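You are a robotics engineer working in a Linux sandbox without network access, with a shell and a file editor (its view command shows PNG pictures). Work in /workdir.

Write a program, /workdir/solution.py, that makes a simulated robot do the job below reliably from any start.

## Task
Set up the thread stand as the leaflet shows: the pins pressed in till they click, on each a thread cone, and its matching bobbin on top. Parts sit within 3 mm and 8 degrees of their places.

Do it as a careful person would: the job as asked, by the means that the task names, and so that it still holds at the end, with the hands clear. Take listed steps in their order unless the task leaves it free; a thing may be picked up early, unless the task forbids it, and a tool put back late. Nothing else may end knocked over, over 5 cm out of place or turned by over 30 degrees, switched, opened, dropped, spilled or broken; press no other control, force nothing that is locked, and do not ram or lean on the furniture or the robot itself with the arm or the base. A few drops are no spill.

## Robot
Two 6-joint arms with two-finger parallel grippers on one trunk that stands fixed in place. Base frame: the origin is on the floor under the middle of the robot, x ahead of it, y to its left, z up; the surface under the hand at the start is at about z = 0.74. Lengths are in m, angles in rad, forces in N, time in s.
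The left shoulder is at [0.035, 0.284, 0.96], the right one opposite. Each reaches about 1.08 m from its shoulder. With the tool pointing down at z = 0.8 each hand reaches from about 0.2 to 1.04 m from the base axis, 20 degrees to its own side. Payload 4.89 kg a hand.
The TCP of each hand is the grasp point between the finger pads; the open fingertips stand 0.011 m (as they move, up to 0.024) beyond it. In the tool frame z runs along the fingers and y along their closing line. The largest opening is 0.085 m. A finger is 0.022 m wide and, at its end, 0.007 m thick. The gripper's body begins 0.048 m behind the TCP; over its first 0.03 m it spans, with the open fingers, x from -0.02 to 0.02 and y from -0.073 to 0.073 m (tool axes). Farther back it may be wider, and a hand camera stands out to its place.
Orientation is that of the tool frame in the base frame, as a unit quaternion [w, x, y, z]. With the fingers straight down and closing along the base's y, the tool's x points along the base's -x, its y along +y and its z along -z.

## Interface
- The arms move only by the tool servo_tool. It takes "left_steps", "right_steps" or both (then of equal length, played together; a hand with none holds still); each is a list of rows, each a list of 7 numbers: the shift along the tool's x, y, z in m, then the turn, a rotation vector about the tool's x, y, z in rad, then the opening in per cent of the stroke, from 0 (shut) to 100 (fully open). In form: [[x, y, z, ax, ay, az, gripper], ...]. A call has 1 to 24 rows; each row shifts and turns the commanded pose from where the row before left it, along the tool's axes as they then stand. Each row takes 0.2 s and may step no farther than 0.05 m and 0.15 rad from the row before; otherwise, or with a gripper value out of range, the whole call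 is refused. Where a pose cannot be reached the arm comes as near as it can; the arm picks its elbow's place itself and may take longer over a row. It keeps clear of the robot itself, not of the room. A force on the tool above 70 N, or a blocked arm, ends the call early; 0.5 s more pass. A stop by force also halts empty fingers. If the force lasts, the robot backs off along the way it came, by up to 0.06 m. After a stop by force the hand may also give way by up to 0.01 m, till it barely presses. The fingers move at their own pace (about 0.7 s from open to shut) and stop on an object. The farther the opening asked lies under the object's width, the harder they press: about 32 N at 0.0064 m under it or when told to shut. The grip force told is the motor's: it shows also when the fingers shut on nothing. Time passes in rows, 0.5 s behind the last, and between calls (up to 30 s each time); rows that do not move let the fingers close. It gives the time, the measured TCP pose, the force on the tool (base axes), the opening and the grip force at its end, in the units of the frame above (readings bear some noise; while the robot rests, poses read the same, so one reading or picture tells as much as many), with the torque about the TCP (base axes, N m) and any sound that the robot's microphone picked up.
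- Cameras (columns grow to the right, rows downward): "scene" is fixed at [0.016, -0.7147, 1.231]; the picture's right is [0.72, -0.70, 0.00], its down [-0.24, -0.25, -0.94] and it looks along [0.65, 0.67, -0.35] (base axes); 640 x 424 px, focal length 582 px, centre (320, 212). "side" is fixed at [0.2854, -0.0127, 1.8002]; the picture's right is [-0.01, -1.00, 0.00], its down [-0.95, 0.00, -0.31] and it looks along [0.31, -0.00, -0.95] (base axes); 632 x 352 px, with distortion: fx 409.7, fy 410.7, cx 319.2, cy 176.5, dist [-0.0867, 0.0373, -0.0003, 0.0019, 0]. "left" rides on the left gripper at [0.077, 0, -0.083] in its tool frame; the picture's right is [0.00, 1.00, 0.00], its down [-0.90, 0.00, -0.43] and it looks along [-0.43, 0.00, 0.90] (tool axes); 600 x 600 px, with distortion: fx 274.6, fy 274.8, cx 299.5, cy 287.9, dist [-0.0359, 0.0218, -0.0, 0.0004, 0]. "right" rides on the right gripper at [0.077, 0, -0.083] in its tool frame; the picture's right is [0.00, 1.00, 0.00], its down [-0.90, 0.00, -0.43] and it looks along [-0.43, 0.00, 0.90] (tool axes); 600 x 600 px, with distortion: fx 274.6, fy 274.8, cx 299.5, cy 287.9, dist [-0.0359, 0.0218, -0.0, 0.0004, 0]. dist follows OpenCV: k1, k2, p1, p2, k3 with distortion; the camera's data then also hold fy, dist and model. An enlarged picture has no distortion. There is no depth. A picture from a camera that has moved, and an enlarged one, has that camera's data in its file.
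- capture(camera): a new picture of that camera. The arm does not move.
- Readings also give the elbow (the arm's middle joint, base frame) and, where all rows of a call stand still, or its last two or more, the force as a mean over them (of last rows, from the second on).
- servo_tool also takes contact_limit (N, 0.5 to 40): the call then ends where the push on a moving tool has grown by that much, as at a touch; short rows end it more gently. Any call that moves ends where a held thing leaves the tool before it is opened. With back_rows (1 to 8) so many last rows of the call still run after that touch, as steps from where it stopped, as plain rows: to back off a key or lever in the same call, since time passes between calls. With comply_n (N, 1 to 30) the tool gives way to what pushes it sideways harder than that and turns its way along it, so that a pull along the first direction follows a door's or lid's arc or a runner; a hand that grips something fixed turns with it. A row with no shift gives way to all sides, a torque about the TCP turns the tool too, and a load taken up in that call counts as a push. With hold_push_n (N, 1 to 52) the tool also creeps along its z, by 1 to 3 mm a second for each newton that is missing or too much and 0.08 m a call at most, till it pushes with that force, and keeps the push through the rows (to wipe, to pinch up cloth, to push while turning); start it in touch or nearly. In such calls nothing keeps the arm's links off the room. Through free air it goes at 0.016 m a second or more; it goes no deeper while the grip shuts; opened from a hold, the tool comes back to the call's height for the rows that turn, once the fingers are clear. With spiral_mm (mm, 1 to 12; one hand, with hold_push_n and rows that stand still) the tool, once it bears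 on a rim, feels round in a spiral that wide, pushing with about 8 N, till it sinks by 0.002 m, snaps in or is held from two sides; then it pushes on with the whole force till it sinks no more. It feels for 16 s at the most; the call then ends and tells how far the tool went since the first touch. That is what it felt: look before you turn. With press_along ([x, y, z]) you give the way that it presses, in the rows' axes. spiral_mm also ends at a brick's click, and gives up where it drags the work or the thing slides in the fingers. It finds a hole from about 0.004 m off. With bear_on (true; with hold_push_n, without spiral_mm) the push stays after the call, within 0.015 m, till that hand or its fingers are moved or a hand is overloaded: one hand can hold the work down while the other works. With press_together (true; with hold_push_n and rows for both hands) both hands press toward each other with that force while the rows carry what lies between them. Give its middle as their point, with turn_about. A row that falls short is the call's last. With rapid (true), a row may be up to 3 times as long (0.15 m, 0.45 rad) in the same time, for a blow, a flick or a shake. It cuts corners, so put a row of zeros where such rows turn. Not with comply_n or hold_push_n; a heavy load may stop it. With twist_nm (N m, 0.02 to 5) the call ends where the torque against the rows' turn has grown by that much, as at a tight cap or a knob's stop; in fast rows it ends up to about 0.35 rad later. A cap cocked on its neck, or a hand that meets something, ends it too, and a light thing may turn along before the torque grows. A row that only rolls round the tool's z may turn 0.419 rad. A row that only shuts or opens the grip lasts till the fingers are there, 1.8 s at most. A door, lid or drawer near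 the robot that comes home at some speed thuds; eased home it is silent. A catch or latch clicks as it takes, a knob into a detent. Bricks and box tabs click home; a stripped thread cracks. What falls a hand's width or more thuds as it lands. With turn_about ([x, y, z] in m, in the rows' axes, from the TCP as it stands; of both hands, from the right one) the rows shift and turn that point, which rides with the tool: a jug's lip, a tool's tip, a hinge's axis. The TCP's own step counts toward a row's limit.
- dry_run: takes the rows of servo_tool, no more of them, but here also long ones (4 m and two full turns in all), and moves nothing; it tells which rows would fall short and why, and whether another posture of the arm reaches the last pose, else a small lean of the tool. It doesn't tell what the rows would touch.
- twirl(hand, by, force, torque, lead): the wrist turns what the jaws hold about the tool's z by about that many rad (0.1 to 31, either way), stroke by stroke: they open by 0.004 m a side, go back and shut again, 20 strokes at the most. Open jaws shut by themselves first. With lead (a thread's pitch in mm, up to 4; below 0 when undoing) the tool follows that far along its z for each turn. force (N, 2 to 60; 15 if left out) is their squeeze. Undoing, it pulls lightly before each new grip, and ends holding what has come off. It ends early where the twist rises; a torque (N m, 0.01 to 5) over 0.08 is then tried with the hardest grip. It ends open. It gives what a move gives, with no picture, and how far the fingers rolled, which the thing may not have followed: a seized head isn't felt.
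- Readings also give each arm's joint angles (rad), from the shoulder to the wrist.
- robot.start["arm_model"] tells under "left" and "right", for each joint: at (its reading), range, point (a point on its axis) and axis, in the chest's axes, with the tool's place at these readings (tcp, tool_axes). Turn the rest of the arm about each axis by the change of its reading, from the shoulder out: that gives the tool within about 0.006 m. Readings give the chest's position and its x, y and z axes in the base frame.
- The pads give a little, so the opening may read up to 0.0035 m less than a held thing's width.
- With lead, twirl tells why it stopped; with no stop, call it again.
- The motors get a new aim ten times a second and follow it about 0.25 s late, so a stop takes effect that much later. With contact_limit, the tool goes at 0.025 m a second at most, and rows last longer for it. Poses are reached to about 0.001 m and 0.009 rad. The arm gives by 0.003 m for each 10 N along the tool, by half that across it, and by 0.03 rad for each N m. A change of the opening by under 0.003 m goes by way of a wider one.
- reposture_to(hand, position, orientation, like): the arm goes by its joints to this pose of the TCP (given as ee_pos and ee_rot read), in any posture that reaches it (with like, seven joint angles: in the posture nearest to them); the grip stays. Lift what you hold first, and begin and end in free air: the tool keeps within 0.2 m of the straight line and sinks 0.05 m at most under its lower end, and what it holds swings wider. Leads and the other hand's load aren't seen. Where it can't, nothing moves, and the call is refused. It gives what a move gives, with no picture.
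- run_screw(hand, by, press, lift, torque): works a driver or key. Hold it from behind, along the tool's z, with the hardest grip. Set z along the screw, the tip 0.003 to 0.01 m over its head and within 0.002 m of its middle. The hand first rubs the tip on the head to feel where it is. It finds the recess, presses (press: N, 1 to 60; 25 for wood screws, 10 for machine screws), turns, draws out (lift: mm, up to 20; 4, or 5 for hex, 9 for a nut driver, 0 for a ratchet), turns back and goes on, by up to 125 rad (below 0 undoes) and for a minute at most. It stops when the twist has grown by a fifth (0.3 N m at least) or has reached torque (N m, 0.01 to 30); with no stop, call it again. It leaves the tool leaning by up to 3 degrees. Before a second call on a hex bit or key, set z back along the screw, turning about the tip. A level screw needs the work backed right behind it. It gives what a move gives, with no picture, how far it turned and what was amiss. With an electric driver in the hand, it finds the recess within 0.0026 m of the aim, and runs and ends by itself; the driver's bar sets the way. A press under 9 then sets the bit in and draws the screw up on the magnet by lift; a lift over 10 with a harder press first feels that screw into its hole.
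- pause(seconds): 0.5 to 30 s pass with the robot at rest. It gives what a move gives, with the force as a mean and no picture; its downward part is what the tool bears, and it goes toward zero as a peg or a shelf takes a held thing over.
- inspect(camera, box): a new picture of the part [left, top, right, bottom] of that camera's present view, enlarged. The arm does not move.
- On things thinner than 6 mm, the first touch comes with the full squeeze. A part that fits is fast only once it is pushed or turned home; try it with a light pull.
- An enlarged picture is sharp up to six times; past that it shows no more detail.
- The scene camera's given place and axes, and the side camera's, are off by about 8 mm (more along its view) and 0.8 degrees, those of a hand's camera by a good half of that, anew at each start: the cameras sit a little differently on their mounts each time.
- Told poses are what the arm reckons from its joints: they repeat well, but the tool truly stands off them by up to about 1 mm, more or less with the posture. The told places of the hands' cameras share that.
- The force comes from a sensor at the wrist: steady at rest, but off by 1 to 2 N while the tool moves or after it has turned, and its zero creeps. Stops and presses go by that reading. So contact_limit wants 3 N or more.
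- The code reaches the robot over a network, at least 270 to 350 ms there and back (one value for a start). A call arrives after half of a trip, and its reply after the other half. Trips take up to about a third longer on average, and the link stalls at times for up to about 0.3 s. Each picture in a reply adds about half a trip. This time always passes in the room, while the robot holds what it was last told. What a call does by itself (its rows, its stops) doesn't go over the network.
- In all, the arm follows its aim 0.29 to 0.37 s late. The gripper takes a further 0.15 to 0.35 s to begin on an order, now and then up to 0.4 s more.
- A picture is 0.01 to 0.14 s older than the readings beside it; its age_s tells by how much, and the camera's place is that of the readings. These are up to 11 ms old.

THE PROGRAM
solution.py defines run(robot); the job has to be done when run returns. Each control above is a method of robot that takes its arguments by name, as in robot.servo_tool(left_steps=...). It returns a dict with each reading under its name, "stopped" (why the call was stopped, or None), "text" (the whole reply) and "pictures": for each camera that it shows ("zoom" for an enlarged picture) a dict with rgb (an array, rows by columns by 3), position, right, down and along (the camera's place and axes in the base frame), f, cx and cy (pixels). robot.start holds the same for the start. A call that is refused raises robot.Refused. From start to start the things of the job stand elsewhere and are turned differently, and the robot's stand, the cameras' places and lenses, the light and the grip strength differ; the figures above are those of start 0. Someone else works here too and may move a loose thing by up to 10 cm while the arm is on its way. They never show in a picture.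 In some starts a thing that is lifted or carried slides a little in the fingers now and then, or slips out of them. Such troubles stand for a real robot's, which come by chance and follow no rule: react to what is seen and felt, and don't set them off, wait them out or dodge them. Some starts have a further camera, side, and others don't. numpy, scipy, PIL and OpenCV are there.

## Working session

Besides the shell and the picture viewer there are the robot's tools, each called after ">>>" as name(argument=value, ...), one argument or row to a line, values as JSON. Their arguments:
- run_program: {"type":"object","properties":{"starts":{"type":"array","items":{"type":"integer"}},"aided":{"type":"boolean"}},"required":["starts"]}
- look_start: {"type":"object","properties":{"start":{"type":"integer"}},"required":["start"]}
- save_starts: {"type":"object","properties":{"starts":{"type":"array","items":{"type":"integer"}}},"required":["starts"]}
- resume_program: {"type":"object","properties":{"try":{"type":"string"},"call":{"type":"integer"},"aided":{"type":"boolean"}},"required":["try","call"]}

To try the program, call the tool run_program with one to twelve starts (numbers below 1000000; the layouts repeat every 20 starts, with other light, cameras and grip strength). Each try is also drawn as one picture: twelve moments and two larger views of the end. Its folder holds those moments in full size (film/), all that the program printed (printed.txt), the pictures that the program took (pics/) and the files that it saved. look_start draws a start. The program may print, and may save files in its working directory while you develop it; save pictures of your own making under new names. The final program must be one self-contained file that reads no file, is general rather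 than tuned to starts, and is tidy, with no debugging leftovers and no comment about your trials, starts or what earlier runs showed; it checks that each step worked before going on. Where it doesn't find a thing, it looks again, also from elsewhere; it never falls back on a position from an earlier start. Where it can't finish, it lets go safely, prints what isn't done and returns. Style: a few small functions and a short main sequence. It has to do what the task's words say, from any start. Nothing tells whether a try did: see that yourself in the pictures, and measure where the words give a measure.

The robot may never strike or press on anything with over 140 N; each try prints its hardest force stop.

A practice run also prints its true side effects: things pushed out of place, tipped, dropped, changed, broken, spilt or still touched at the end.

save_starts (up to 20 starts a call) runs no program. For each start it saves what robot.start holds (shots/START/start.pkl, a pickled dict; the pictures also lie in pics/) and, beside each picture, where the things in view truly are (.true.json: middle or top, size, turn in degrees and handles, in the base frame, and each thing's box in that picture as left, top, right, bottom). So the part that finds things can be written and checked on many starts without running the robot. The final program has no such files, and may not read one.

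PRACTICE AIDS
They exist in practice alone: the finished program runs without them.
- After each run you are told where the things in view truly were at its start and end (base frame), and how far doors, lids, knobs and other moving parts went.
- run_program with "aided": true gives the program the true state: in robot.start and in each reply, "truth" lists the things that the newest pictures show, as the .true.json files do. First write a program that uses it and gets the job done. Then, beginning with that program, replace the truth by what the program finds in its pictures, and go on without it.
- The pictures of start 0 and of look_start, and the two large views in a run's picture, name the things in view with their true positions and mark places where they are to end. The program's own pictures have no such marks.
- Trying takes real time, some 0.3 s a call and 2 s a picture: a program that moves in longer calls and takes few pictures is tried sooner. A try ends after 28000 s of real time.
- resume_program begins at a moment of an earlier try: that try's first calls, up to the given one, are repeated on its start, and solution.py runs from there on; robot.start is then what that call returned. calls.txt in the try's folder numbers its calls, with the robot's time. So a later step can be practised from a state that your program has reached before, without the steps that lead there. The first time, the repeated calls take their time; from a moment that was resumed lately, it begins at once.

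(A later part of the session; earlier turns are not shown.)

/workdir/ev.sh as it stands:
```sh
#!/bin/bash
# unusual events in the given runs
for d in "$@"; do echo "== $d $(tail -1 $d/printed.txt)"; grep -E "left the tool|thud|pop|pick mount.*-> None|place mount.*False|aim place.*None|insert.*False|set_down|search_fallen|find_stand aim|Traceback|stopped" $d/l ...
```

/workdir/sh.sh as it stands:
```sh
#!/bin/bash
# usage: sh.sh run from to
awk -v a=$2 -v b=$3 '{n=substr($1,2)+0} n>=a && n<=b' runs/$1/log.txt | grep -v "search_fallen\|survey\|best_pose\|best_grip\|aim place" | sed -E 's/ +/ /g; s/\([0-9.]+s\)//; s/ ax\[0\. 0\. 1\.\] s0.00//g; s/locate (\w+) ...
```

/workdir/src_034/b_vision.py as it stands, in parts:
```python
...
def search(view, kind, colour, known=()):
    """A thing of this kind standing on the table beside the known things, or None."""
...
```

>>> run_program(
  starts=[35,36,37,38,39,40,41,42,43,44,45,46],
)

```text
start 35: the program ran to its end; ended at 740 s after 333 calls; force stops 0; side effects: none; picture: runs/034_start35/film.png
truly, at the start (base frame, m): red thread cone middle [0.719, 0.205, 0.771], turned -67.0 degrees; large red bobbin middle [0.887, -0.494, 0.749], turned 151.0 degrees; orange thread cone middle [0.606, -0.094, 0.771], turned -120.0 degrees; large orange bobbin middle [0.737, -0.393, 0.749], turned -85.0 degrees; yellow thread cone middle [0.875, -0.035, 0.771], turned 177.0 degrees; large yellow bobbin middle [0.603, -0.246, 0.749], turned 35.0 degrees; green thread cone middle [0.783, 0.222, 0.771], turned -180.0 degrees; large green bobbin middle [0.77, -0.5, 0.749], turned -102.0 degrees; blue thread cone middle [0.685, 0.118, 0.771], turned -94.0 degrees; large blue bobbin middle [0.546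, -0.172, 0.749], turned 63.0 degrees; purple thread cone middle [0.809, 0.098, 0.771], turned 13.0 degrees; large purple bobbin middle [0.817, -0.479, 0.749], turned -10.0 degrees; spool pin middle [0.788, -0.317, 0.798], turned -90.0 degrees; spool pin middle [0.788, -0.365, 0.798], turned -90.0 degrees; spool pin middle [0.788, -0.413, 0.798], turned -90.0 degrees; spool pin middle [0.836, -0.317, 0.798], turned -90.0 degrees
truly, at the end (base frame, m): red thread cone middle [0.771, -0.055, 0.824], turned -98.0 degrees; large red bobbin middle [0.771, -0.056, 0.858], turned 165.0 degrees; orange thread cone middle [0.77, -0.13, 0.824], turned -104.0 degrees; large orange bobbin middle [0.771, -0.13, 0.858], turned -86.0 degrees; yellow thread cone middle [0.771, -0.205, 0.824], turned -138.0 degrees; large yellow bobbin middle [0.771, -0.205, 0.858], turned 36.0 degrees; green thread cone middle [0.703, -0.056, 0.802], turned 150.0 degrees; large green bobbin middle [0.703, -0.055, 0.836], turned -87.0 degrees; blue thread cone middle [0.703, -0.13, 0.802], turned -109.0 degrees; large blue bobbin middle [0.704, -0.131, 0.836], turned -12.0 degrees; purple thread cone middle [0.703, -0.203, 0.802], turned -23.0 degrees; large purple bobbin middle [0.703, -0.203, 0.836], turned -10.0 degrees; spool pin middle [0.771, -0.056, 0.824], turned -73.0 degrees; spool pin middle [0.771, -0.204, 0.824], turned -120.0 degrees; spool pin middle [0.703, -0.13, 0.802], turned -91.0 degrees; spool pin middle [0.771, -0.13, 0.824], turned -105.0 degrees
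The thread stand is set up.
t [333, 740.3] cpu 89

start 36: the program ran to its end; ended at 804 s after 362 calls; force stops 0; side effects: none; picture: runs/034_start36/film.png
truly, at the start (base frame, m): red thread cone middle [0.44, -0.07, 0.77], turned 78.0 degrees; large red bobbin middle [0.792, -0.342, 0.749], turned -2.0 degrees; orange thread cone middle [0.76, -0.132, 0.771], turned 26.0 degrees; large orange bobbin middle [0.626, -0.374, 0.749], turned 10.0 degrees; yellow thread cone middle [0.789, 0.227, 0.771], turned 15.0 degrees; large yellow bobbin middle [0.491, -0.181, 0.749], turned 1.0 degrees; green thread cone middle [0.531, 0.295, 0.771], turned 12.0 degrees; large green bobbin middle [0.478, -0.234, 0.749], turned 130.0 degrees; blue thread cone middle [0.473, 0.098, 0.771], turned 61.0 degrees; large blue bobbin middle [0.551, -0.301, 0.749], turned -177.0 degrees; purple thread cone middle [0.794, 0.146, 0.771], turned -85.0 degrees; large purple bobbin middle [0.489, -0.323, 0.749], turned -118.0 degrees; spool pin middle [0.688, -0.217, 0.798], turned -90.0 degrees; spool pin middle [0.688, -0.265, 0.798], turned -90.0 degrees; spool pin middle [0.688, -0.313, 0.798], turned -90.0 degrees; spool pin middle [0.736, -0.217, 0.798], turned -90.0 degrees
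truly, at the end (base frame, m): red thread cone middle [0.671, 0.044, 0.824], turned 77.0 degrees; large red bobbin middle [0.671, 0.045, 0.858], turned 16.0 degrees; orange thread cone middle [0.67, -0.03, 0.824], turned 41.0 degrees; large orange bobbin middle [0.671, -0.03, 0.858], turned 25.0 degrees; yellow thread cone middle [0.672, -0.104, 0.824], turned -9.0 degrees; large yellow bobbin middle [0.672, -0.104, 0.858], turned 0.0 degrees; green thread cone middle [0.603, 0.044, 0.802], turned -18.0 degrees; large green bobbin middle [0.603, 0.044, 0.836], turned 131.0 degrees; blue thread cone middle [0.603, -0.029, 0.802], turned 61.0 degrees; large blue bobbin middle [0.603, -0.029, 0.836], turned -163.0 degrees; purple thread cone middle [0.604, -0.104, 0.802], turned -97.0 degrees; large purple bobbin middle [0.604, -0.105, 0.836], turned -102.0 degrees; spool pin middle [0.671, 0.044, 0.824], turned -105.0 degrees; spool pin middle [0.671, -0.104, 0.824], turned -106.0 degrees; spool pin middle [0.603, -0.03, 0.802], turned -91.0 degrees; spool pin middle [0.671, -0.03, 0.824], turned -119.0 degrees
The thread stand is set up.
t [362, 804.2] cpu 139

start 37: the program ran to its end; ended at 723 s after 332 calls; force stops 0; side effects: none; picture: runs/034_start37/film.png
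truly, at the start (base frame, m): red thread cone middle [0.855, 0.374, 0.771], turned 62.0 degrees; large red bobbin middle [0.559, -0.061, 0.749], turned -26.0 degrees; orange thread cone middle [0.555, 0.077, 0.771], turned -177.0 degrees; large orange bobbin middle [0.552, -0.115, 0.749], turned 29.0 degrees; yellow thread cone middle [0.724, 0.393, 0.771], turned -64.0 degrees; large yellow bobbin middle [0.546, -0.005, 0.749], turned 38.0 degrees; green thread cone middle [0.605, 0.292, 0.771], turned 138.0 degrees; large green bobbin middle [0.63, -0.154, 0.749], turned 33.0 degrees; blue thread cone middle [0.577, 0.138, 0.771], turned 93.0 degrees; large blue bobbin middle [0.544, -0.204, 0.749], turned 30.0 degrees; purple thread cone middle [0.801, 0.072, 0.771], turned -131.0 degrees; large purple bobbin middle [0.685, -0.312, 0.748], turned -161.0 degrees; spool pin middle [0.738, -0.117, 0.798], turned -90.0 degrees; spool pin middle [0.738, -0.165, 0.798], turned -90.0 degrees; spool pin middle [0.738, -0.213, 0.798], turned -90.0 degrees; spool pin middle [0.786, -0.117, 0.798], turned -90.0 degrees
truly, at the end (base frame, m): red thread cone middle [0.72, 0.145, 0.824], turned 32.0 degrees; large red bobbin middle [0.721, 0.144, 0.858], turned -11.0 degrees; orange thread cone middle [0.721, 0.07, 0.824], turned -161.0 degrees; large orange bobbin middle [0.721, 0.07, 0.858], turned 29.0 degrees; yellow thread cone middle [0.722, -0.004, 0.824], turned -95.0 degrees; large yellow bobbin middle [0.721, -0.004, 0.858], turned 38.0 degrees; green thread cone middle [0.653, 0.143, 0.802], turned 109.0 degrees; large green bobbin middle [0.653, 0.143, 0.836], turned 48.0 degrees; blue thread cone middle [0.652, 0.07, 0.802], turned 93.0 degrees; large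 blue bobbin middle [0.653, 0.07, 0.836], turned 30.0 degrees; purple thread cone middle [0.653, -0.004, 0.802], turned -26.0 degrees; large purple bobbin middle [0.653, -0.005, 0.836], turned -146.0 degrees; spool pin middle [0.721, 0.144, 0.825], turned -44.0 degrees; spool pin middle [0.721, -0.004, 0.824], turned -105.0 degrees; spool pin middle [0.653, 0.07, 0.802], turned -90.0 degrees; spool pin middle [0.721, 0.07, 0.824], turned -120.0 degrees
The thread stand is set up.
t [332, 722.6] cpu 90

start 38: the program ran to its end; ended at 721 s after 332 calls; force stops 0; side effects: none; picture: runs/034_start38/film.png
truly, at the start (base frame, m): red thread cone middle [0.727, 0.269, 0.771], turned -138.0 degrees; large red bobbin middle [0.542, -0.422, 0.749], turned 124.0 degrees; orange thread cone middle [0.49, 0.142, 0.77], turned 50.0 degrees; large orange bobbin middle [0.823, -0.159, 0.749], turned 84.0 degrees; yellow thread cone middle [0.564, -0.132, 0.771], turned -151.0 degrees; large yellow bobbin middle [0.663, -0.354, 0.749], turned 46.0 degrees; green thread cone middle [0.825, -0.029, 0.771], turned 129.0 degrees; large green bobbin middle [0.831, -0.199, 0.749], turned -176.0 degrees; blue thread cone middle [0.797, 0.268, 0.771], turned 81.0 degrees; large blue bobbin middle [0.524, -0.359, 0.749], turned -68.0 degrees; purple thread cone middle [0.702, 0.195, 0.771], turned -116.0 degrees; large purple bobbin middle [0.74, -0.415, 0.749], turned -32.0 degrees; spool pin middle [0.738, -0.267, 0.798], turned -90.0 degrees; spool pin middle [0.738, -0.315, 0.798], turned -90.0 degrees; spool pin middle [0.738, -0.363, 0.798], turned -90.0 degrees; spool pin middle [0.786, -0.267, 0.798], turned -90.0 degrees
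truly, at the end (base frame, m): red thread cone middle [0.721, -0.006, 0.824], turned -167.0 degrees; large red bobbin middle [0.721, -0.007, 0.858], turned 139.0 degrees; orange thread cone middle [0.721, -0.08, 0.824], turned 50.0 degrees; large orange bobbin middle [0.721, -0.079, 0.858], turned 159.0 degrees; yellow thread cone middle [0.72, -0.155, 0.824], turned -135.0 degrees; large yellow bobbin middle [0.721, -0.154, 0.858], turned 45.0 degrees; green thread cone middle [0.654, -0.006, 0.802], turned 98.0 degrees; large green bobbin middle [0.654, -0.006, 0.836], turned -176.0 degrees; blue thread cone middle [0.653, -0.08, 0.802], turned 51.0 degrees; large blue bobbin middle [0.652, -0.079, 0.836], turned -53.0 degrees; purple thread cone middle [0.654, -0.154, 0.802], turned -132.0 degrees; large purple bobbin middle [0.654, -0.154, 0.836], turned -77.0 degrees; spool pin middle [0.721, -0.006, 0.824], turned -89.0 degrees; spool pin middle [0.721, -0.154, 0.824], turned -104.0 degrees; spool pin middle [0.653, -0.08, 0.802], turned -91.0 degrees; spool pin middle [0.721, -0.08, 0.824], turned -120.0 degrees
The thread stand is set up.
t [332, 721.1] cpu 88

start 39: the program ran to its end; ended at 992 s after 412 calls; force stops 0; side effects: none; picture: runs/034_start39/film.png
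truly, at the start (base frame, m): red thread cone middle [0.758, 0.405, 0.771], turned 104.0 degrees; large red bobbin middle [0.816, 0.031, 0.749], turned -151.0 degrees; orange thread cone middle [0.503, 0.346, 0.771], turned 158.0 degrees; large orange bobbin middle [0.742, -0.281, 0.749], turned 172.0 degrees; yellow thread cone middle [0.506, 0.252, 0.771], turned -131.0 degrees; large yellow bobbin middle [0.541, 0.081, 0.749], turned -42.0 degrees; green thread cone middle [0.633, 0.352, 0.771], turned 16.0 degrees; large green bobbin middle [0.838, -0.067, 0.749], turned 86.0 degrees; blue thread cone middle [0.835, 0.166, 0.771], turned -97.0 degrees; large blue bobbin middle [0.532, -0.283, 0.749], turned -90.0 degrees; purple thread cone middle [0.788, 0.3, 0.771], turned 142.0 degrees; large purple bobbin middle [0.52, -0.241, 0.749], turned -70.0 degrees; spool pin middle [0.738, -0.117, 0.798], turned -90.0 degrees; spool pin middle [0.738, -0.165, 0.798], turned -90.0 degrees; spool pin middle [0.738, -0.213, 0.798], turned -90.0 degrees; spool pin middle [0.786, -0.117, 0.798], turned -90.0 degrees
truly, at the end (base frame, m): red thread cone middle [0.721, 0.143, 0.824], turned 74.0 degrees; large red bobbin middle [0.721, 0.143, 0.858], turned -30.0 degrees; orange thread cone middle [0.72, 0.07, 0.824], turned 128.0 degrees; large orange bobbin middle [0.721, 0.07, 0.858], turned -173.0 degrees; yellow thread cone middle [0.721, -0.004, 0.824], turned -142.0 degrees; large yellow bobbin middle [0.721, -0.004, 0.858], turned -43.0 degrees; green thread cone middle [0.653, 0.145, 0.802], turned -14.0 degrees; large green bobbin middle [0.653, 0.144, 0.836], turned 85.0 degrees; blue thread cone middle [0.653, 0.071, 0.802], turned -82.0 degrees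; large blue bobbin middle [0.654, 0.071, 0.836], turned -89.0 degrees; purple thread cone middle [0.653, -0.005, 0.802], turned 111.0 degrees; large purple bobbin middle [0.654, -0.005, 0.836], turned -71.0 degrees; spool pin middle [0.721, 0.144, 0.825], turned -30.0 degrees; spool pin middle [0.721, -0.004, 0.824], turned -105.0 degrees; spool pin middle [0.653, 0.07, 0.802], turned -89.0 degrees; spool pin middle [0.721, 0.07, 0.824], turned -121.0 degrees
The thread stand is set up.
t [412, 992.2] cpu 228

start 40: the program ran to its end; ended at 946 s after 393 calls; force stops 0; side effects: none; picture: runs/034_start40/film.png
truly, at the start (base frame, m): red thread cone middle [0.566, 0.254, 0.771], turned 16.0 degrees; large red bobbin middle [0.573, -0.177, 0.749], turned -177.0 degrees; orange thread cone middle [0.735, 0.155, 0.771], turned -56.0 degrees; large orange bobbin middle [0.744, -0.388, 0.749], turned -69.0 degrees; yellow thread cone middle [0.541, 0.044, 0.771], turned 74.0 degrees; large yellow bobbin middle [0.837, -0.394, 0.749], turned -140.0 degrees; green thread cone middle [0.668, 0.27, 0.771], turned -144.0 degrees; large green bobbin middle [0.635, -0.251, 0.749], turned -88.0 degrees; blue thread cone middle [0.813, 0.269, 0.771], turned 33.0 degrees; large blue bobbin middle [0.831, -0.03, 0.749], turned 85.0 degrees; purple thread cone middle [0.523, 0.181, 0.771], turned 178.0 degrees; large purple bobbin middle [0.568, -0.05, 0.749], turned 151.0 degrees; spool pin middle [0.738, -0.217, 0.798], turned -90.0 degrees; spool pin middle [0.738, -0.265, 0.798], turned -90.0 degrees; spool pin middle [0.738, -0.313, 0.798], turned -90.0 degrees; spool pin middle [0.786, -0.217, 0.798], turned -90.0 degrees
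truly, at the end (base frame, m): red thread cone middle [0.72, 0.044, 0.825], turned 15.0 degrees; large red bobbin middle [0.72, 0.045, 0.859], turned -163.0 degrees; orange thread cone middle [0.72, -0.03, 0.824], turned -91.0 degrees; large orange bobbin middle [0.72, -0.03, 0.858], turned -55.0 degrees; yellow thread cone middle [0.72, -0.103, 0.824], turned 76.0 degrees; large yellow bobbin middle [0.72, -0.103, 0.858], turned -140.0 degrees; green thread cone middle [0.653, 0.044, 0.802], turned -128.0 degrees; large green bobbin middle [0.653, 0.044, 0.836], turned -89.0 degrees; blue thread cone middle [0.653, -0.029, 0.802], turned 6.0 degrees; large blue bobbin middle [0.653, -0.029, 0.836], turned 85.0 degrees; purple thread cone middle [0.652, -0.103, 0.802], turned 167.0 degrees; large purple bobbin middle [0.651, -0.102, 0.836], turned 151.0 degrees; spool pin middle [0.721, 0.044, 0.825], turned -91.0 degrees; spool pin middle [0.72, -0.104, 0.824], turned -120.0 degrees; spool pin middle [0.652, -0.029, 0.802], turned -75.0 degrees; spool pin middle [0.72, -0.03, 0.824], turned -89.0 degrees
The thread stand is set up.
t [393, 946.0] cpu 198

start 41: the program ran to its end; ended at 737 s after 335 calls; force stops 0; side effects: none; picture: runs/034_start41/film.png
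truly, at the start (base frame, m): red thread cone middle [0.792, 0.34, 0.771], turned -54.0 degrees; large red bobbin middle [0.772, -0.105, 0.749], turned -10.0 degrees; orange thread cone middle [0.782, 0.246, 0.771], turned 76.0 degrees; large orange bobbin middle [0.503, 0.0, 0.749], turned 138.0 degrees; yellow thread cone middle [0.653, 0.351, 0.771], turned 158.0 degrees; large yellow bobbin middle [0.716, -0.319, 0.749], turned 142.0 degrees; green thread cone middle [0.551, 0.349, 0.771], turned -164.0 degrees; large green bobbin middle [0.543, -0.237, 0.749], turned 69.0 degrees; blue thread cone middle [0.481, 0.227, 0.771], turned 33.0 degrees; large blue bobbin middle [0.478, -0.302, 0.749], turned -126.0 degrees; purple thread cone middle [0.483, 0.06, 0.771], turned -101.0 degrees; large purple bobbin middle [0.532, -0.337, 0.749], turned -75.0 degrees; spool pin middle [0.688, -0.167, 0.798], turned -90.0 degrees; spool pin middle [0.688, -0.215, 0.798], turned -90.0 degrees; spool pin middle [0.688, -0.263, 0.798], turned -90.0 degrees; spool pin middle [0.736, -0.167, 0.798], turned -90.0 degrees
truly, at the end (base frame, m): red thread cone middle [0.671, 0.095, 0.824], turned -84.0 degrees; large red bobbin middle [0.671, 0.095, 0.858], turned -10.0 degrees; orange thread cone middle [0.671, 0.02, 0.824], turned 61.0 degrees; large orange bobbin middle [0.671, 0.02, 0.858], turned 138.0 degrees; yellow thread cone middle [0.671, -0.054, 0.824], turned 128.0 degrees; large yellow bobbin middle [0.671, -0.054, 0.858], turned 98.0 degrees; green thread cone middle [0.603, 0.093, 0.802], turned -179.0 degrees; large green bobbin middle [0.603, 0.094, 0.836], turned 69.0 degrees; blue thread cone middle [0.602, 0.021, 0.802], turned 18.0 degrees; large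 blue bobbin middle [0.602, 0.02, 0.836], turned -126.0 degrees; purple thread cone middle [0.603, -0.054, 0.802], turned -97.0 degrees; large purple bobbin middle [0.603, -0.054, 0.836], turned -74.0 degrees; spool pin middle [0.671, 0.094, 0.824], turned -90.0 degrees; spool pin middle [0.671, -0.054, 0.824], turned -105.0 degrees; spool pin middle [0.603, 0.02, 0.802], turned -90.0 degrees; spool pin middle [0.671, 0.02, 0.824], turned -121.0 degrees
The thread stand is set up.
t [335, 736.8] cpu 93

start 42: the program ran to its end; ended at 793 s after 345 calls; force stops 0; side effects: none; picture: runs/034_start42/film.png
truly, at the start (base frame, m): red thread cone middle [0.698, 0.311, 0.771], turned -133.0 degrees; large red bobbin middle [0.749, -0.449, 0.746], turned -151.0 degrees; orange thread cone middle [0.48, 0.051, 0.771], turned -86.0 degrees; large orange bobbin middle [0.572, -0.285, 0.749], turned -53.0 degrees; yellow thread cone middle [0.501, 0.117, 0.771], turned 124.0 degrees; large yellow bobbin middle [0.57, -0.398, 0.749], turned -141.0 degrees; green thread cone middle [0.776, -0.028, 0.771], turned 177.0 degrees; large green bobbin middle [0.513, -0.332, 0.749], turned 142.0 degrees; blue thread cone middle [0.448, 0.239, 0.771], turned -149.0 degrees; large blue bobbin middle [0.763, 0.024, 0.749], turned 101.0 degrees; purple thread cone middle [0.66, 0.167, 0.771], turned -131.0 degrees; large purple bobbin middle [0.445, -0.265, 0.748], turned 81.0 degrees; spool pin middle [0.688, -0.217, 0.798], turned -90.0 degrees; spool pin middle [0.688, -0.265, 0.798], turned -90.0 degrees; spool pin middle [0.688, -0.313, 0.798], turned -90.0 degrees; spool pin middle [0.736, -0.217, 0.798], turned -90.0 degrees
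truly, at the end (base frame, m): red thread cone middle [0.67, 0.044, 0.824], turned -159.0 degrees; large red bobbin middle [0.671, 0.044, 0.858], turned -135.0 degrees; orange thread cone middle [0.671, -0.03, 0.824], turned -86.0 degrees; large orange bobbin middle [0.671, -0.03, 0.858], turned -38.0 degrees; yellow thread cone middle [0.671, -0.104, 0.824], turned 127.0 degrees; large yellow bobbin middle [0.672, -0.104, 0.858], turned -128.0 degrees; green thread cone middle [0.604, 0.044, 0.802], turned 172.0 degrees; large green bobbin middle [0.604, 0.044, 0.836], turned 158.0 degrees; blue thread cone middle [0.604, -0.029, 0.802], turned -164.0 degrees; large blue bobbin middle [0.604, -0.029, 0.836], turned -19.0 degrees; purple thread cone middle [0.602, -0.104, 0.802], turned -143.0 degrees; large purple bobbin middle [0.603, -0.104, 0.836], turned -41.0 degrees; spool pin middle [0.671, -0.104, 0.824], turned -90.0 degrees; spool pin middle [0.603, -0.104, 0.802], turned -73.0 degrees; red fabric middle [0.564, -0.573, 0.761], its own corners [[0.626, -0.625, 0.754], [0.572, -0.479, 0.743], [0.564, -0.615, 0.785], [0.542, -0.732, 0.741]], 20% lying open
The thread stand is set up.
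t [345, 792.7] cpu 127

start 43: the program ran to its end; ended at 719 s after 332 calls; force stops 0; side effects: none; picture: runs/034_start43/film.png
truly, at the start (base frame, m): red thread cone middle [0.664, 0.248, 0.771], turned 13.0 degrees; large red bobbin middle [0.533, -0.148, 0.749], turned 21.0 degrees; orange thread cone middle [0.774, -0.016, 0.771], turned -142.0 degrees; large orange bobbin middle [0.487, -0.183, 0.749], turned -29.0 degrees; yellow thread cone middle [0.561, 0.262, 0.771], turned 22.0 degrees; large yellow bobbin middle [0.742, -0.109, 0.749], turned 115.0 degrees; green thread cone middle [0.466, 0.076, 0.771], turned -23.0 degrees; large green bobbin middle [0.49, -0.259, 0.749], turned -90.0 degrees; blue thread cone middle [0.451, 0.173, 0.771], turned -64.0 degrees; large blue bobbin middle [0.53, -0.355, 0.749], turned -17.0 degrees; purple thread cone middle [0.679, 0.14, 0.771], turned 141.0 degrees; large purple bobbin middle [0.465, -0.333, 0.749], turned -53.0 degrees; spool pin middle [0.688, -0.217, 0.798], turned -90.0 degrees; spool pin middle [0.688, -0.265, 0.798], turned -90.0 degrees; spool pin middle [0.688, -0.313, 0.798], turned -90.0 degrees; spool pin middle [0.736, -0.217, 0.798], turned -90.0 degrees
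truly, at the end (base frame, m): red thread cone middle [0.67, 0.044, 0.824], turned -17.0 degrees; large red bobbin middle [0.67, 0.044, 0.858], turned 21.0 degrees; orange thread cone middle [0.67, -0.029, 0.824], turned -127.0 degrees; large orange bobbin middle [0.67, -0.03, 0.858], turned -29.0 degrees; yellow thread cone middle [0.671, -0.104, 0.824], turned 7.0 degrees; large yellow bobbin middle [0.671, -0.104, 0.858], turned 115.0 degrees; green thread cone middle [0.602, 0.044, 0.802], turned -22.0 degrees; large green bobbin middle [0.603, 0.044, 0.836], turned -91.0 degrees; blue thread cone middle [0.602, -0.03, 0.802], turned -62.0 degrees; large blue bobbin middle [0.602, -0.031, 0.836], turned -17.0 degrees; purple thread cone middle [0.603, -0.104, 0.802], turned 141.0 degrees; large purple bobbin middle [0.603, -0.104, 0.836], turned -39.0 degrees; spool pin middle [0.67, 0.044, 0.824], turned -105.0 degrees; spool pin middle [0.671, -0.104, 0.824], turned -90.0 degrees; spool pin middle [0.603, -0.03, 0.802], turned -75.0 degrees; spool pin middle [0.671, -0.03, 0.824], turned -80.0 degrees
The thread stand is set up.
t [332, 718.8] cpu 96

start 44: the program ran to its end; ended at 689 s after 331 calls; force stops 0; side effects: none; picture: runs/034_start44/film.png
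truly, at the start (base frame, m): red thread cone middle [0.617, 0.252, 0.771], turned -86.0 degrees; large red bobbin middle [0.549, -0.073, 0.749], turned 147.0 degrees; orange thread cone middle [0.723, 0.189, 0.771], turned 23.0 degrees; large orange bobbin middle [0.886, -0.023, 0.749], turned 13.0 degrees; yellow thread cone middle [0.56, 0.328, 0.771], turned 160.0 degrees; large yellow bobbin middle [0.605, -0.136, 0.749], turned 2.0 degrees; green thread cone middle [0.873, 0.263, 0.771], turned -85.0 degrees; large green bobbin middle [0.648, -0.239, 0.749], turned 100.0 degrees; blue thread cone middle [0.839, 0.349, 0.771], turned 132.0 degrees; large blue bobbin middle [0.637, -0.001, 0.749], turned 29.0 degrees; purple thread cone middle [0.57, 0.014, 0.771], turned -85.0 degrees; large purple bobbin middle [0.625, 0.127, 0.749], turned 174.0 degrees; spool pin middle [0.788, -0.167, 0.798], turned -90.0 degrees; spool pin middle [0.788, -0.215, 0.798], turned -90.0 degrees; spool pin middle [0.788, -0.263, 0.798], turned -90.0 degrees; spool pin middle [0.836, -0.167, 0.798], turned -90.0 degrees
truly, at the end (base frame, m): red thread cone middle [0.771, 0.094, 0.824], turned -116.0 degrees; large red bobbin middle [0.77, 0.094, 0.858], turned 147.0 degrees; orange thread cone middle [0.771, 0.021, 0.824], turned 8.0 degrees; large orange bobbin middle [0.772, 0.021, 0.858], turned -3.0 degrees; yellow thread cone middle [0.771, -0.054, 0.824], turned 129.0 degrees; large yellow bobbin middle [0.771, -0.054, 0.858], turned 3.0 degrees; green thread cone middle [0.703, 0.094, 0.802], turned -99.0 degrees; large green bobbin middle [0.704, 0.095, 0.836], turned 100.0 degrees; blue thread cone middle [0.703, 0.02, 0.802], turned 102.0 degrees; large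 blue bobbin middle [0.704, 0.021, 0.836], turned 58.0 degrees; purple thread cone middle [0.703, -0.054, 0.802], turned -85.0 degrees; large purple bobbin middle [0.703, -0.054, 0.836], turned 174.0 degrees; spool pin middle [0.771, 0.094, 0.824], turned -45.0 degrees; spool pin middle [0.771, -0.054, 0.824], turned -105.0 degrees; spool pin middle [0.703, 0.02, 0.802], turned -90.0 degrees; spool pin middle [0.771, 0.02, 0.824], turned -119.0 degrees
The thread stand is set up.
t [331, 689.1] cpu 90

start 45: the program ran to its end; ended at 743 s after 331 calls; force stops 0; side effects: none; picture: runs/034_start45/film.png
truly, at the start (base frame, m): red thread cone middle [0.686, 0.402, 0.771], turned -95.0 degrees; large red bobbin middle [0.762, -0.003, 0.749], turned -127.0 degrees; orange thread cone middle [0.773, 0.384, 0.771], turned -26.0 degrees; large orange bobbin middle [0.47, 0.182, 0.749], turned -27.0 degrees; yellow thread cone middle [0.513, 0.251, 0.771], turned -64.0 degrees; large yellow bobbin middle [0.441, -0.037, 0.748], turned -81.0 degrees; green thread cone middle [0.592, 0.246, 0.771], turned -17.0 degrees; large green bobbin middle [0.482, -0.115, 0.749], turned -145.0 degrees; blue thread cone middle [0.748, 0.075, 0.771], turned 87.0 degrees; large blue bobbin middle [0.509, 0.007, 0.749], turned 79.0 degrees; purple thread cone middle [0.523, 0.07, 0.771], turned 37.0 degrees; large purple bobbin middle [0.479, -0.192, 0.749], turned 99.0 degrees; spool pin middle [0.688, -0.117, 0.798], turned -90.0 degrees; spool pin middle [0.688, -0.165, 0.798], turned -90.0 degrees; spool pin middle [0.688, -0.213, 0.798], turned -90.0 degrees; spool pin middle [0.736, -0.117, 0.798], turned -90.0 degrees
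truly, at the end (base frame, m): red thread cone middle [0.67, 0.145, 0.824], turned -125.0 degrees; large red bobbin middle [0.671, 0.145, 0.858], turned -127.0 degrees; orange thread cone middle [0.67, 0.07, 0.824], turned -54.0 degrees; large orange bobbin middle [0.67, 0.07, 0.858], turned -27.0 degrees; yellow thread cone middle [0.671, -0.005, 0.824], turned -79.0 degrees; large yellow bobbin middle [0.671, -0.005, 0.858], turned -66.0 degrees; green thread cone middle [0.603, 0.144, 0.802], turned -32.0 degrees; large green bobbin middle [0.604, 0.144, 0.836], turned -131.0 degrees; blue thread cone middle [0.603, 0.07, 0.802], turned 102.0 degrees; large blue bobbin middle [0.603, 0.07, 0.836], turned 78.0 degrees; purple thread cone middle [0.603, -0.005, 0.802], turned 37.0 degrees; large purple bobbin middle [0.603, -0.005, 0.836], turned 114.0 degrees; spool pin middle [0.671, 0.144, 0.824], turned -90.0 degrees; spool pin middle [0.671, -0.004, 0.824], turned -90.0 degrees; spool pin middle [0.603, 0.07, 0.802], turned -90.0 degrees; spool pin middle [0.671, 0.07, 0.824], turned -89.0 degrees
The thread stand is set up.
t [331, 742.4] cpu 96

start 46: the program ran to its end; ended at 912 s after 373 calls; force stops 0; side effects: none; picture: runs/034_start46/film.png
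truly, at the start (base frame, m): red thread cone middle [0.762, 0.064, 0.771], turned 4.0 degrees; large red bobbin middle [0.463, -0.31, 0.749], turned 108.0 degrees; orange thread cone middle [0.715, 0.28, 0.771], turned 52.0 degrees; large orange bobbin middle [0.504, -0.137, 0.749], turned -117.0 degrees; yellow thread cone middle [0.791, 0.0, 0.771], turned 72.0 degrees; large yellow bobbin middle [0.749, -0.099, 0.749], turned 70.0 degrees; green thread cone middle [0.463, 0.174, 0.771], turned 91.0 degrees; large green bobbin middle [0.785, -0.247, 0.749], turned -89.0 degrees; blue thread cone middle [0.579, 0.342, 0.771], turned -20.0 degrees; large blue bobbin middle [0.451, 0.048, 0.749], turned -16.0 degrees; purple thread cone middle [0.743, 0.174, 0.771], turned -164.0 degrees; large purple bobbin middle [0.526, -0.032, 0.749], turned -167.0 degrees; spool pin middle [0.688, -0.167, 0.798], turned -90.0 degrees; spool pin middle [0.688, -0.215, 0.798], turned -90.0 degrees; spool pin middle [0.688, -0.263, 0.798], turned -90.0 degrees; spool pin middle [0.736, -0.167, 0.798], turned -90.0 degrees
truly, at the end (base frame, m): red thread cone middle [0.672, 0.095, 0.824], turned -13.0 degrees; large red bobbin middle [0.672, 0.094, 0.858], turned 122.0 degrees; orange thread cone middle [0.672, 0.021, 0.824], turned 143.0 degrees; large orange bobbin middle [0.672, 0.021, 0.858], turned -116.0 degrees; yellow thread cone middle [0.67, -0.054, 0.824], turned 73.0 degrees; large yellow bobbin middle [0.671, -0.054, 0.858], turned 40.0 degrees; green thread cone middle [0.603, 0.095, 0.802], turned 84.0 degrees; large green bobbin middle [0.603, 0.094, 0.836], turned -73.0 degrees; blue thread cone middle [0.603, 0.021, 0.802], turned -52.0 degrees; large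 blue bobbin middle [0.603, 0.021, 0.836], turned -16.0 degrees; purple thread cone middle [0.603, -0.052, 0.802], turned -180.0 degrees; large purple bobbin middle [0.604, -0.052, 0.836], turned -167.0 degrees; spool pin middle [0.672, 0.094, 0.824], turned -91.0 degrees; spool pin middle [0.671, -0.054, 0.824], turned -105.0 degrees; spool pin middle [0.603, 0.021, 0.802], turned -90.0 degrees; spool pin middle [0.671, 0.02, 0.824], turned -106.0 degrees
The thread stand is set up.
t [373, 911.4] cpu 179
```

```bash
cd /workdir; N=12 ./ev.sh runs/034* | cut -c1-150; grep -c "heard: snap" runs/034*/log.txt | tr '\n' ' '; python - <<'EOF'
import re,glob,numpy as np
for f in sorted(glob.glob('/workdir/runs/034*/log.txt')):
    for l in open(f):
        m=re.search(r' F \[(.*?)\]',l)
        if m:
            F=np.array(m[1].split(','),float)
            if np.hypot(F[0],F[1])>8.5 or abs(F[2])>16: print(f.split('/')[-2],re.sub(' +',' ',l)[:150].strip())
EOF
grep -B1 stays_home runs/034_start40/log.txt | grep locate | sed -E 's/ +/ /g' | cut -c1-200
```

```text
== runs/034_start35 t [333, 740.3] cpu 89
== runs/034_start36 t [362, 804.2] cpu 139
#174 t=397 servo l 18 [768.5 157.5 957.7] F [0.1, 1.2, -0.5] gap 0.0 23.4 stopped in row 10 (left hand): the held thing left the tool; 
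#180 t=404 search_fallen hunt cone/yellow@[ 671.4 -105.2 796. ]  s0.00 [0.77 0.16 0.74] 0.15 -> cone/yellow@[790.8 231.4 743. ]  s1.01 
#182 t=414 search_fallen hunt cone/yellow@[ 671.4 -105.2 796. ]  s0.00 [0.79 0.23 0.77] 0.03 -> cone/yellow@[788.8 226.4 743. ]  s1.30 
#251 t=591 servo r 20 [ 791.8 -340.6 931.1] F [-0.2, 0.2, -0.3] gap 0.0 24.6 stopped in row 8 (right hand): the held thing left the tool; 
#257 t=598 search_fallen hunt bobbin/red@[670.2 42.7 852. ]  s0.00 [ 0.79 -0.34 0.74] 0.15 -> bobbin/red@[ 794.7 -343.1 763. ]  s1.44 
#259 t=604 search_fallen hunt bobbin/red@[670.2 42.7 852. ]  s0.00 [ 0.79 -0.34 0.77] 0.03 -> bobbin/red@[ 796.2 -343.6 743. ]  s1.40 
== runs/034_start37 t [332, 722.6] cpu 90
== runs/034_start38 t [332, 721.1] cpu 88
== runs/034_start39 t [412, 992.2] cpu 228
#159 t=355 servo l 19 [502.9 345.7 958.1] F [-0.4, 0.5, 0.1] gap 0.0 18.3 stopped in row 7 (left hand): the held thing left the tool; 
#165 t=362 search_fallen hunt cone/orange@[720.1 70.5 796. ]  s0.00 [0.5 0.35 0.74] 0.15 -> cone/orange@[502.3 346.3 743. ]  s1.24 
#167 t=371 search_fallen hunt cone/orange@[720.1 70.5 796. ]  s0.00 [0.5 0.35 0.77] 0.03 -> cone/orange@[501.8 346.3 743. ]  s1.31 
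#220 t=510 servo l 14 [835. 166.4 954.5] F [-0.2, 0.1, 0.0] gap 0.0 17.1 stopped in row 7 (left hand): the held thing left the tool; 
#226 t=517 search_fallen hunt cone/blue@[652.5 70.8 774. ]  s0.00 [0.83 0.17 0.74] 0.15 -> cone/blue@[836.2 170.8 743. ]  s1.20 
#228 t=526 search_fallen hunt cone/blue@[652.5 70.8 774. ]  s0.00 [0.84 0.17 0.77] 0.03 -> cone/blue@[836.7 171.3 743. ]  s1.31 
#236 t=565 servo l 15 [788.4 141.3 954. ] F [1.3, 0.7, -2.9] gap 0.0 17.6 stopped in row 10 (left hand): the held thing left the tool; 
#242 t=573 search_fallen hunt cone/blue@[652.5 70.8 774. ]  s0.00 [0.79 0.14 0.74] 0.15 -> cone/blue@[861.5 170.1 764.2]  s1.10 
#244 t=582 search_fallen hunt cone/blue@[652.5 70.8 774. ]  s0.00 [0.86 0.14 0.76] 0.03 -> cone/blue@[861.5 170.1 764.2]  s1.10 
#256 t=635 set_down set_clear left T[529.7 349.1 768.5][0.129 0. 0.07 ] -> True 
#282 t=698 pick mount cone/purple@[787.1 300.2 743. ]  s0.96 cone/purple@[652.6 -3.3 774. ]  s0.00 -> None 
#284 t=701 pick mount cone/purple@[787.1 300.3 743. ]  s0.96 cone/purple@[652.6 -3.3 774. ]  s0.00 -> None 
== runs/034_start40 t [393, 946.0] cpu 198
#189 t=438 servo l 15 [664.7 41. 958.4] F [0.5, 0.2, -0.4] gap 0.0 15.9 heard: thud | stopped in row 14 (left hand): the held thing left the tool; 
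#195 t=447 search_fallen hunt cone/green@[651.8 42.6 774. ]  s0.00 [0.66 0.04 0.74] 0.15 -> cone/green@[659.2 74.3 784.2]  s0.84 
#197 t=456 search_fallen hunt cone/green@[651.8 42.6 774. ]  s0.00 [0.67 0.1 0.78] 0.03 -> cone/green@[663.1 76.5 784.2]  s0.78 
#210 t=526 set_down set_clear left T[639.3 249.3 768.9][ 0.842 0.541 -0. ] -> True 
#235 t=586 servo l 18 [707.5 51.2 957.7] F [0.5, 0.3, 0.0] gap 0.0 14.4 heard: thud | stopped in row 15 (left hand): the held thing left the tool; 
#241 t=595 search_fallen hunt cone/blue@[652.2 -31.2 774. ]  s0.00 [0.71 0.05 0.74] 0.15 -> cone/blue@[781.6 200.1 743. ]  s0.92 
#243 t=604 search_fallen hunt cone/blue@[652.2 -31.2 774. ]  s0.00 [0.78 0.2 0.77] 0.03 -> cone/blue@[775.6 187.6 743. ]  s1.17 
#266 t=676 servo l 18 [614. -11.7 959.4] F [0.1, 0.0, -0.8] gap 0.0 15.3 heard: thud | stopped in row 14 (left hand): the held thing left the tool; 
#272 t=684 search_fallen hunt cone/purple@[ 651.8 -105. 774. ]  s0.00 [ 0.61 -0.01 0.74] 0.15 -> cone/purple@[546.7 131.1 743. ]  s0.83 
#274 t=693 search_fallen hunt cone/purple@[ 651.8 -105. 774. ]  s0.00 [0.55 0.13 0.77] 0.03 -> cone/purple@[552.7 119.1 743. ]  s1.23 
== runs/034_start41 t [335, 736.8] cpu 93
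== runs/034_start42 t [345, 792.7] cpu 127
#140 t=326 pick mount cone/red@[697.7 309.9 743.1]  s0.98 cone/red@[671.4 42. 796. ]  s0.00 -> None 
#142 t=330 search_fallen hunt cone/red@[671.4 42. 796. ]  s0.00 [0.7 0.31 0.74] 0.15 -> cone/red@[715.9 237.1 743. ]  s1.00 
#144 t=340 search_fallen hunt cone/red@[671.4 42. 796. ]  s0.00 [0.72 0.24 0.77] 0.03 -> cone/red@[714.4 242.1 743. ]  s1.32 
== runs/034_start43 t [332, 718.8] cpu 96
== runs/034_start44 t [331, 689.1] cpu 90
== runs/034_start45 t [331, 742.4] cpu 96
== runs/034_start46 t [373, 911.4] cpu 179
#161 t=384 servo l 16 [714.9 279.8 955.7] F [-0.4, 0.0, 0.0] gap 0.0 18.8 stopped in row 7 (left hand): the held thing left the tool; 
#167 t=391 search_fallen hunt cone/orange@[672.8 21. 796. ]  s0.00 [0.72 0.28 0.74] 0.15 -> cone/orange@[677.5 294.8 764.2]  s1.02 
#169 t=401 search_fallen hunt cone/orange@[672.8 21. 796. ]  s0.00 [0.66 0.32 0.76] 0.03 -> cone/orange@[679. 292.3 764.2]  s1.17 
#183 t=474 set_down set_clear left T[ 589. -219.6 768.9][-1.442 0.041 -0. ] -> True 
#186 t=487 pick mount cone/orange@[ 585.2 -191.3 764.2]  s0.85 cone/orange@[672.8 21. 796. ]  s0.00 -> None 
#188 t=494 search_fallen hunt cone/orange@[672.8 21. 796. ]  s0.00 [ 0.59 -0.24 0.74] 0.15 -> cone/orange@[ 578.8 -164.6 764.2]  s1.11 
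#190 t=503 search_fallen hunt cone/orange@[672.8 21. 796. ]  s0.00 [ 0.58 -0.19 0.76] 0.03 -> cone/orange@[ 582.3 -166.2 764.2]  s1.09 
runs/034_start35/log.txt:6 runs/034_start36/log.txt:6 runs/034_start37/log.txt:6 runs/034_start38/log.txt:6 runs/034_start39/log.txt:6 runs/034_start40/log.txt:6 runs/034_start41/log.txt:6 runs/034_start42/log.txt:6 runs/034_start43/log.txt:6 runs/034_start44/log.txt:6 runs/034_start45/log.txt:6 runs/034_start46/log.txt:6 #382 t=926 locate see_seat bobbin/red@[721.3 43.9 852. ] ax[0. 0. 1.] s0.00 0.012 0.012 0.04 -> bobbin/red@[721.6 43.6 853.2] ax[0.002 0.001 1. ] s0.85 (0.1s)
#384 t=929 locate see_seat bobbin/orange@[721.2 -30.1 852. ] ax[0. 0. 1.] s0.00 0.012 0.012 0.04 -> bobbin/orange@[721.5 -30.6 852.2] ax[-0. -0. 1.] s0.87 (0.2s)
#386 t=932 locate see_seat bobbin/yellow@[ 721.1 -104.1 852. ] ax[0. 0. 1.] s0.00 0.012 0.012 0.04 -> bobbin/yellow@[ 721.2 -104.5 852.1] ax[ 0.001 -0. 1. ] s0.88 (0.1s)
#388 t=935 locate see_seat bobbin/green@[653.3 44. 830. ] ax[0. 0. 1.] s0.00 0.012 0.012 0.04 -> bobbin/green@[654.3 42.4 830.2] ax[ 0.002 -0.001 1. ] s0.85 (0.1s)
#390 t=938 locate see_seat bobbin/blue@[653.2 -30. 830. ] ax[0. 0. 1.] s0.00 0.012 0.012 0.04 -> bobbin/blue@[653.9 -29.7 830.2] ax[0.001 0.002 1. ] s0.84 (0.2s)
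#392 t=941 locate see_seat bobbin/purple@[ 653.1 -104. 830. ] ax[0. 0. 1.] s0.00 0.012 0.012 0.04 -> bobbin/purple@[ 652.5 -103.4 830. ] ax[-0.001 0.003 1. ] s0.85 (0.1s)
```

View /workdir/runs/034_start40/film.png

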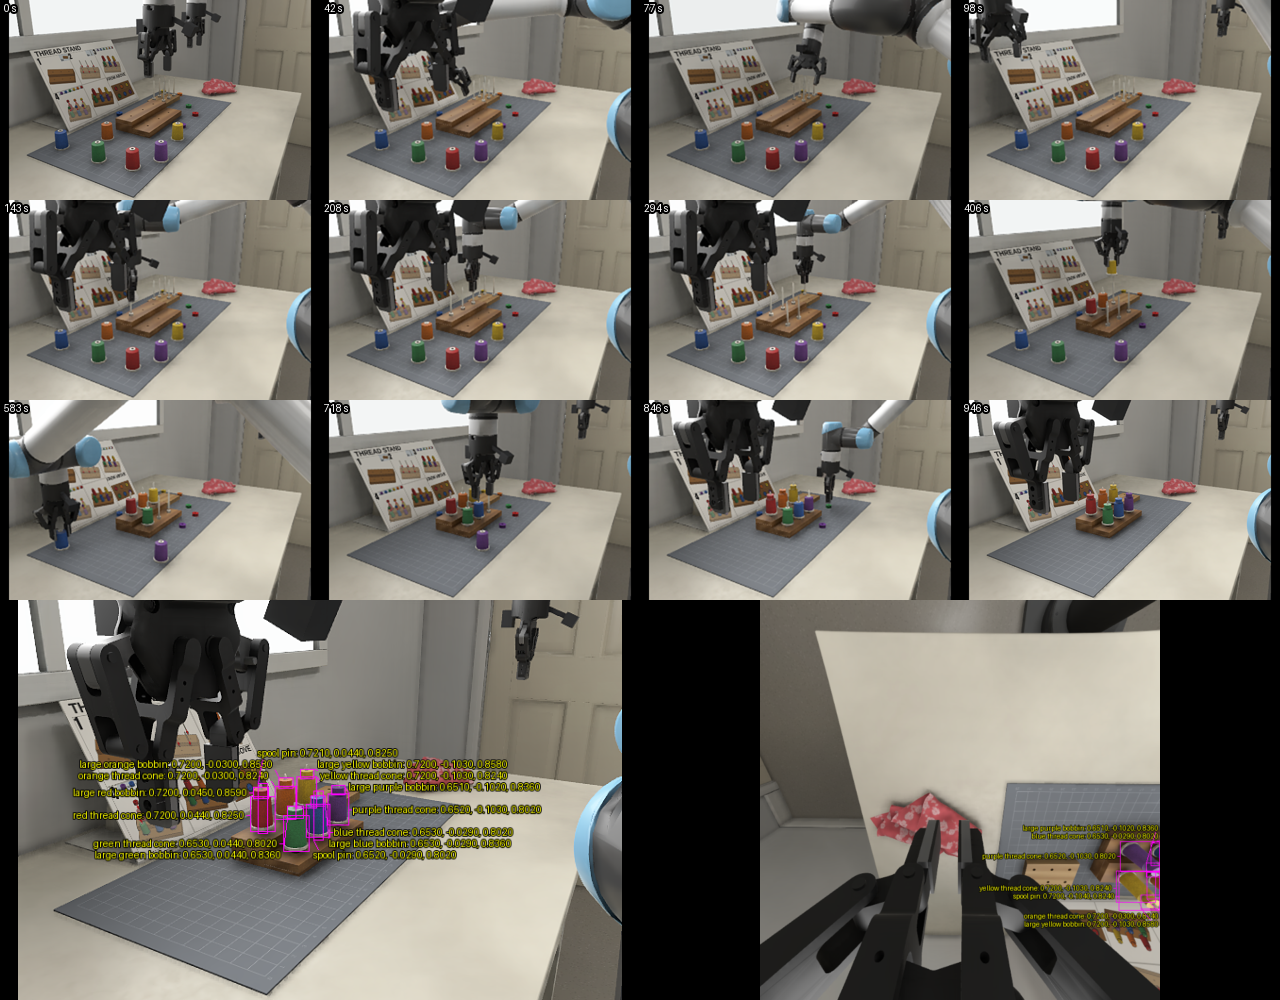

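```bash
cd /workdir && ls && wc -l src/*.py && ./sh.sh 034_start39 278 292 220
```

```text
ba1.py
build.sh
cal.pkl
dev.py
dr.sh
e1.py
e2.py
ed.py
ev.sh
leaf.py
lib0.py
log.txt
m.py
mkresume.py
mont.py
o1
o2
p1.py
p2.py
p3.py
p4.py
p5.py
pics
rows12.pkl
rows15.pkl
runs
sh.sh
shots
solution.py
src
src_017
src_027
src_029
src_030
src_031
src_033
src_034
start0
stats.py
t1.py
t10.py
t11.py
t12.py
t13.py
t14.py
t15.py
t16.py
t17.py
t18.py
t18b.py
t19.py
t2.py
t20.py
t21.py
t22.py
t23.py
t24.py
t25.py
t26.py
t27.py
t28.py
t29.py
t3.py
t30.py
t31.py
t32.py
t33.py
t34.py
t35.py
t36.py
t37.py
t38.py
t39.py
t4.py
t40.py
t41.py
t42.py
t43.py
t44.py
t45.py
t46.py
t47.py
t48.py
t49.py
t5.py
t50.py
t51.py
t52.py
t6.py
t7.py
t8.py
t9.py
v
  237 src/a_head.py
  239 src/b_vision.py
  188 src/c_hand.py
  131 src/d_bench.py
  317 src/e_task.py
  102 src/z_log.py
 1214 total
#278 l 14 [788. 300.2 837.9] F [-1.8, 0.2, -0.8] gap 47.2 0.0 
#279 l 3 cl4 [788.1 300. 796.4] F [-0.4, -0.5, 0.1] gap 47.2 0.1 
#280 l 1 [788.1 300. 796.5] F [0.2, -0.1, 0.0] gap 0.0 14.9 
#281 l 1 [788.1 300. 796.5] F [0.1, 0.2, -0.1] gap 47.6 0.0 
#282 l 5 [787.4 300. 924.2] F [0.3, 0.7, -1.0] gap 47.6 0.0 
#282 pick -> None 
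#282 choose -> (cone/purple@[787.1 300.3 743. ] ax[-0.001 0.001 1. ] s0.96 cone/purple@[652.6 -3.3 774. ]) 
#283 l 8 [787.5 299.9 924.1] F [-0.3, 0.2, -0.7] gap 47.6 0.1 
#284 view 75 left pick T[786.6 300.2 923.9][ 0.258 -0.005 -0.001]
#284 see_again -> cone/purple@[786. 292.4 742.8] ax[-0.029 0.001 1. ] s0.28 
#284 pick -> None 
#285 l 8 [ 827.6 300.2 1020. ] F [-0.3, 0.0, -0.9] gap 47.6 0.0 
#287 l 8 [748. 304.1 951.4] F [1.0, -0.1, -0.4] gap 47.6 0.1 
#288 view 77 left hunt T[747.6 304.6 951.3][-0.004 0. 0.001]
#288 note cone/purple@[712.9 304.8 743.5] ax[-0.001 0.001 1. ] s0.98
#288 choose -> (cone/purple@[712.9 304.8 743.5] ax[-0.001 0.001 1. ] s0.98 cone/purple@[652.6 -3.3 774. ]) 
#289 l 7 [713.1 304.3 924.2] F [0.5, 0.3, -0.6] gap 47.6 0.0 
#290 view 78 left pick T[712.7 304.6 923.6][0.005 0.001 0.001]
#290 see_again -> cone/purple@[712.9 304.8 743.1] ax[-0.001 0. 1. ] s0.90 
#291 l 8 [713.7 304.9 838.7] F [-0.2, 0.4, 0.0] gap 47.6 0.1 
#292 view 79 left pick T[713.1 305.2 838.6][-0.003 -0.003 -0.006]
#292 see_again -> cone/purple@[713. 304.9 743.2] ax[-0.002 0. 1. ] s0.97 
```

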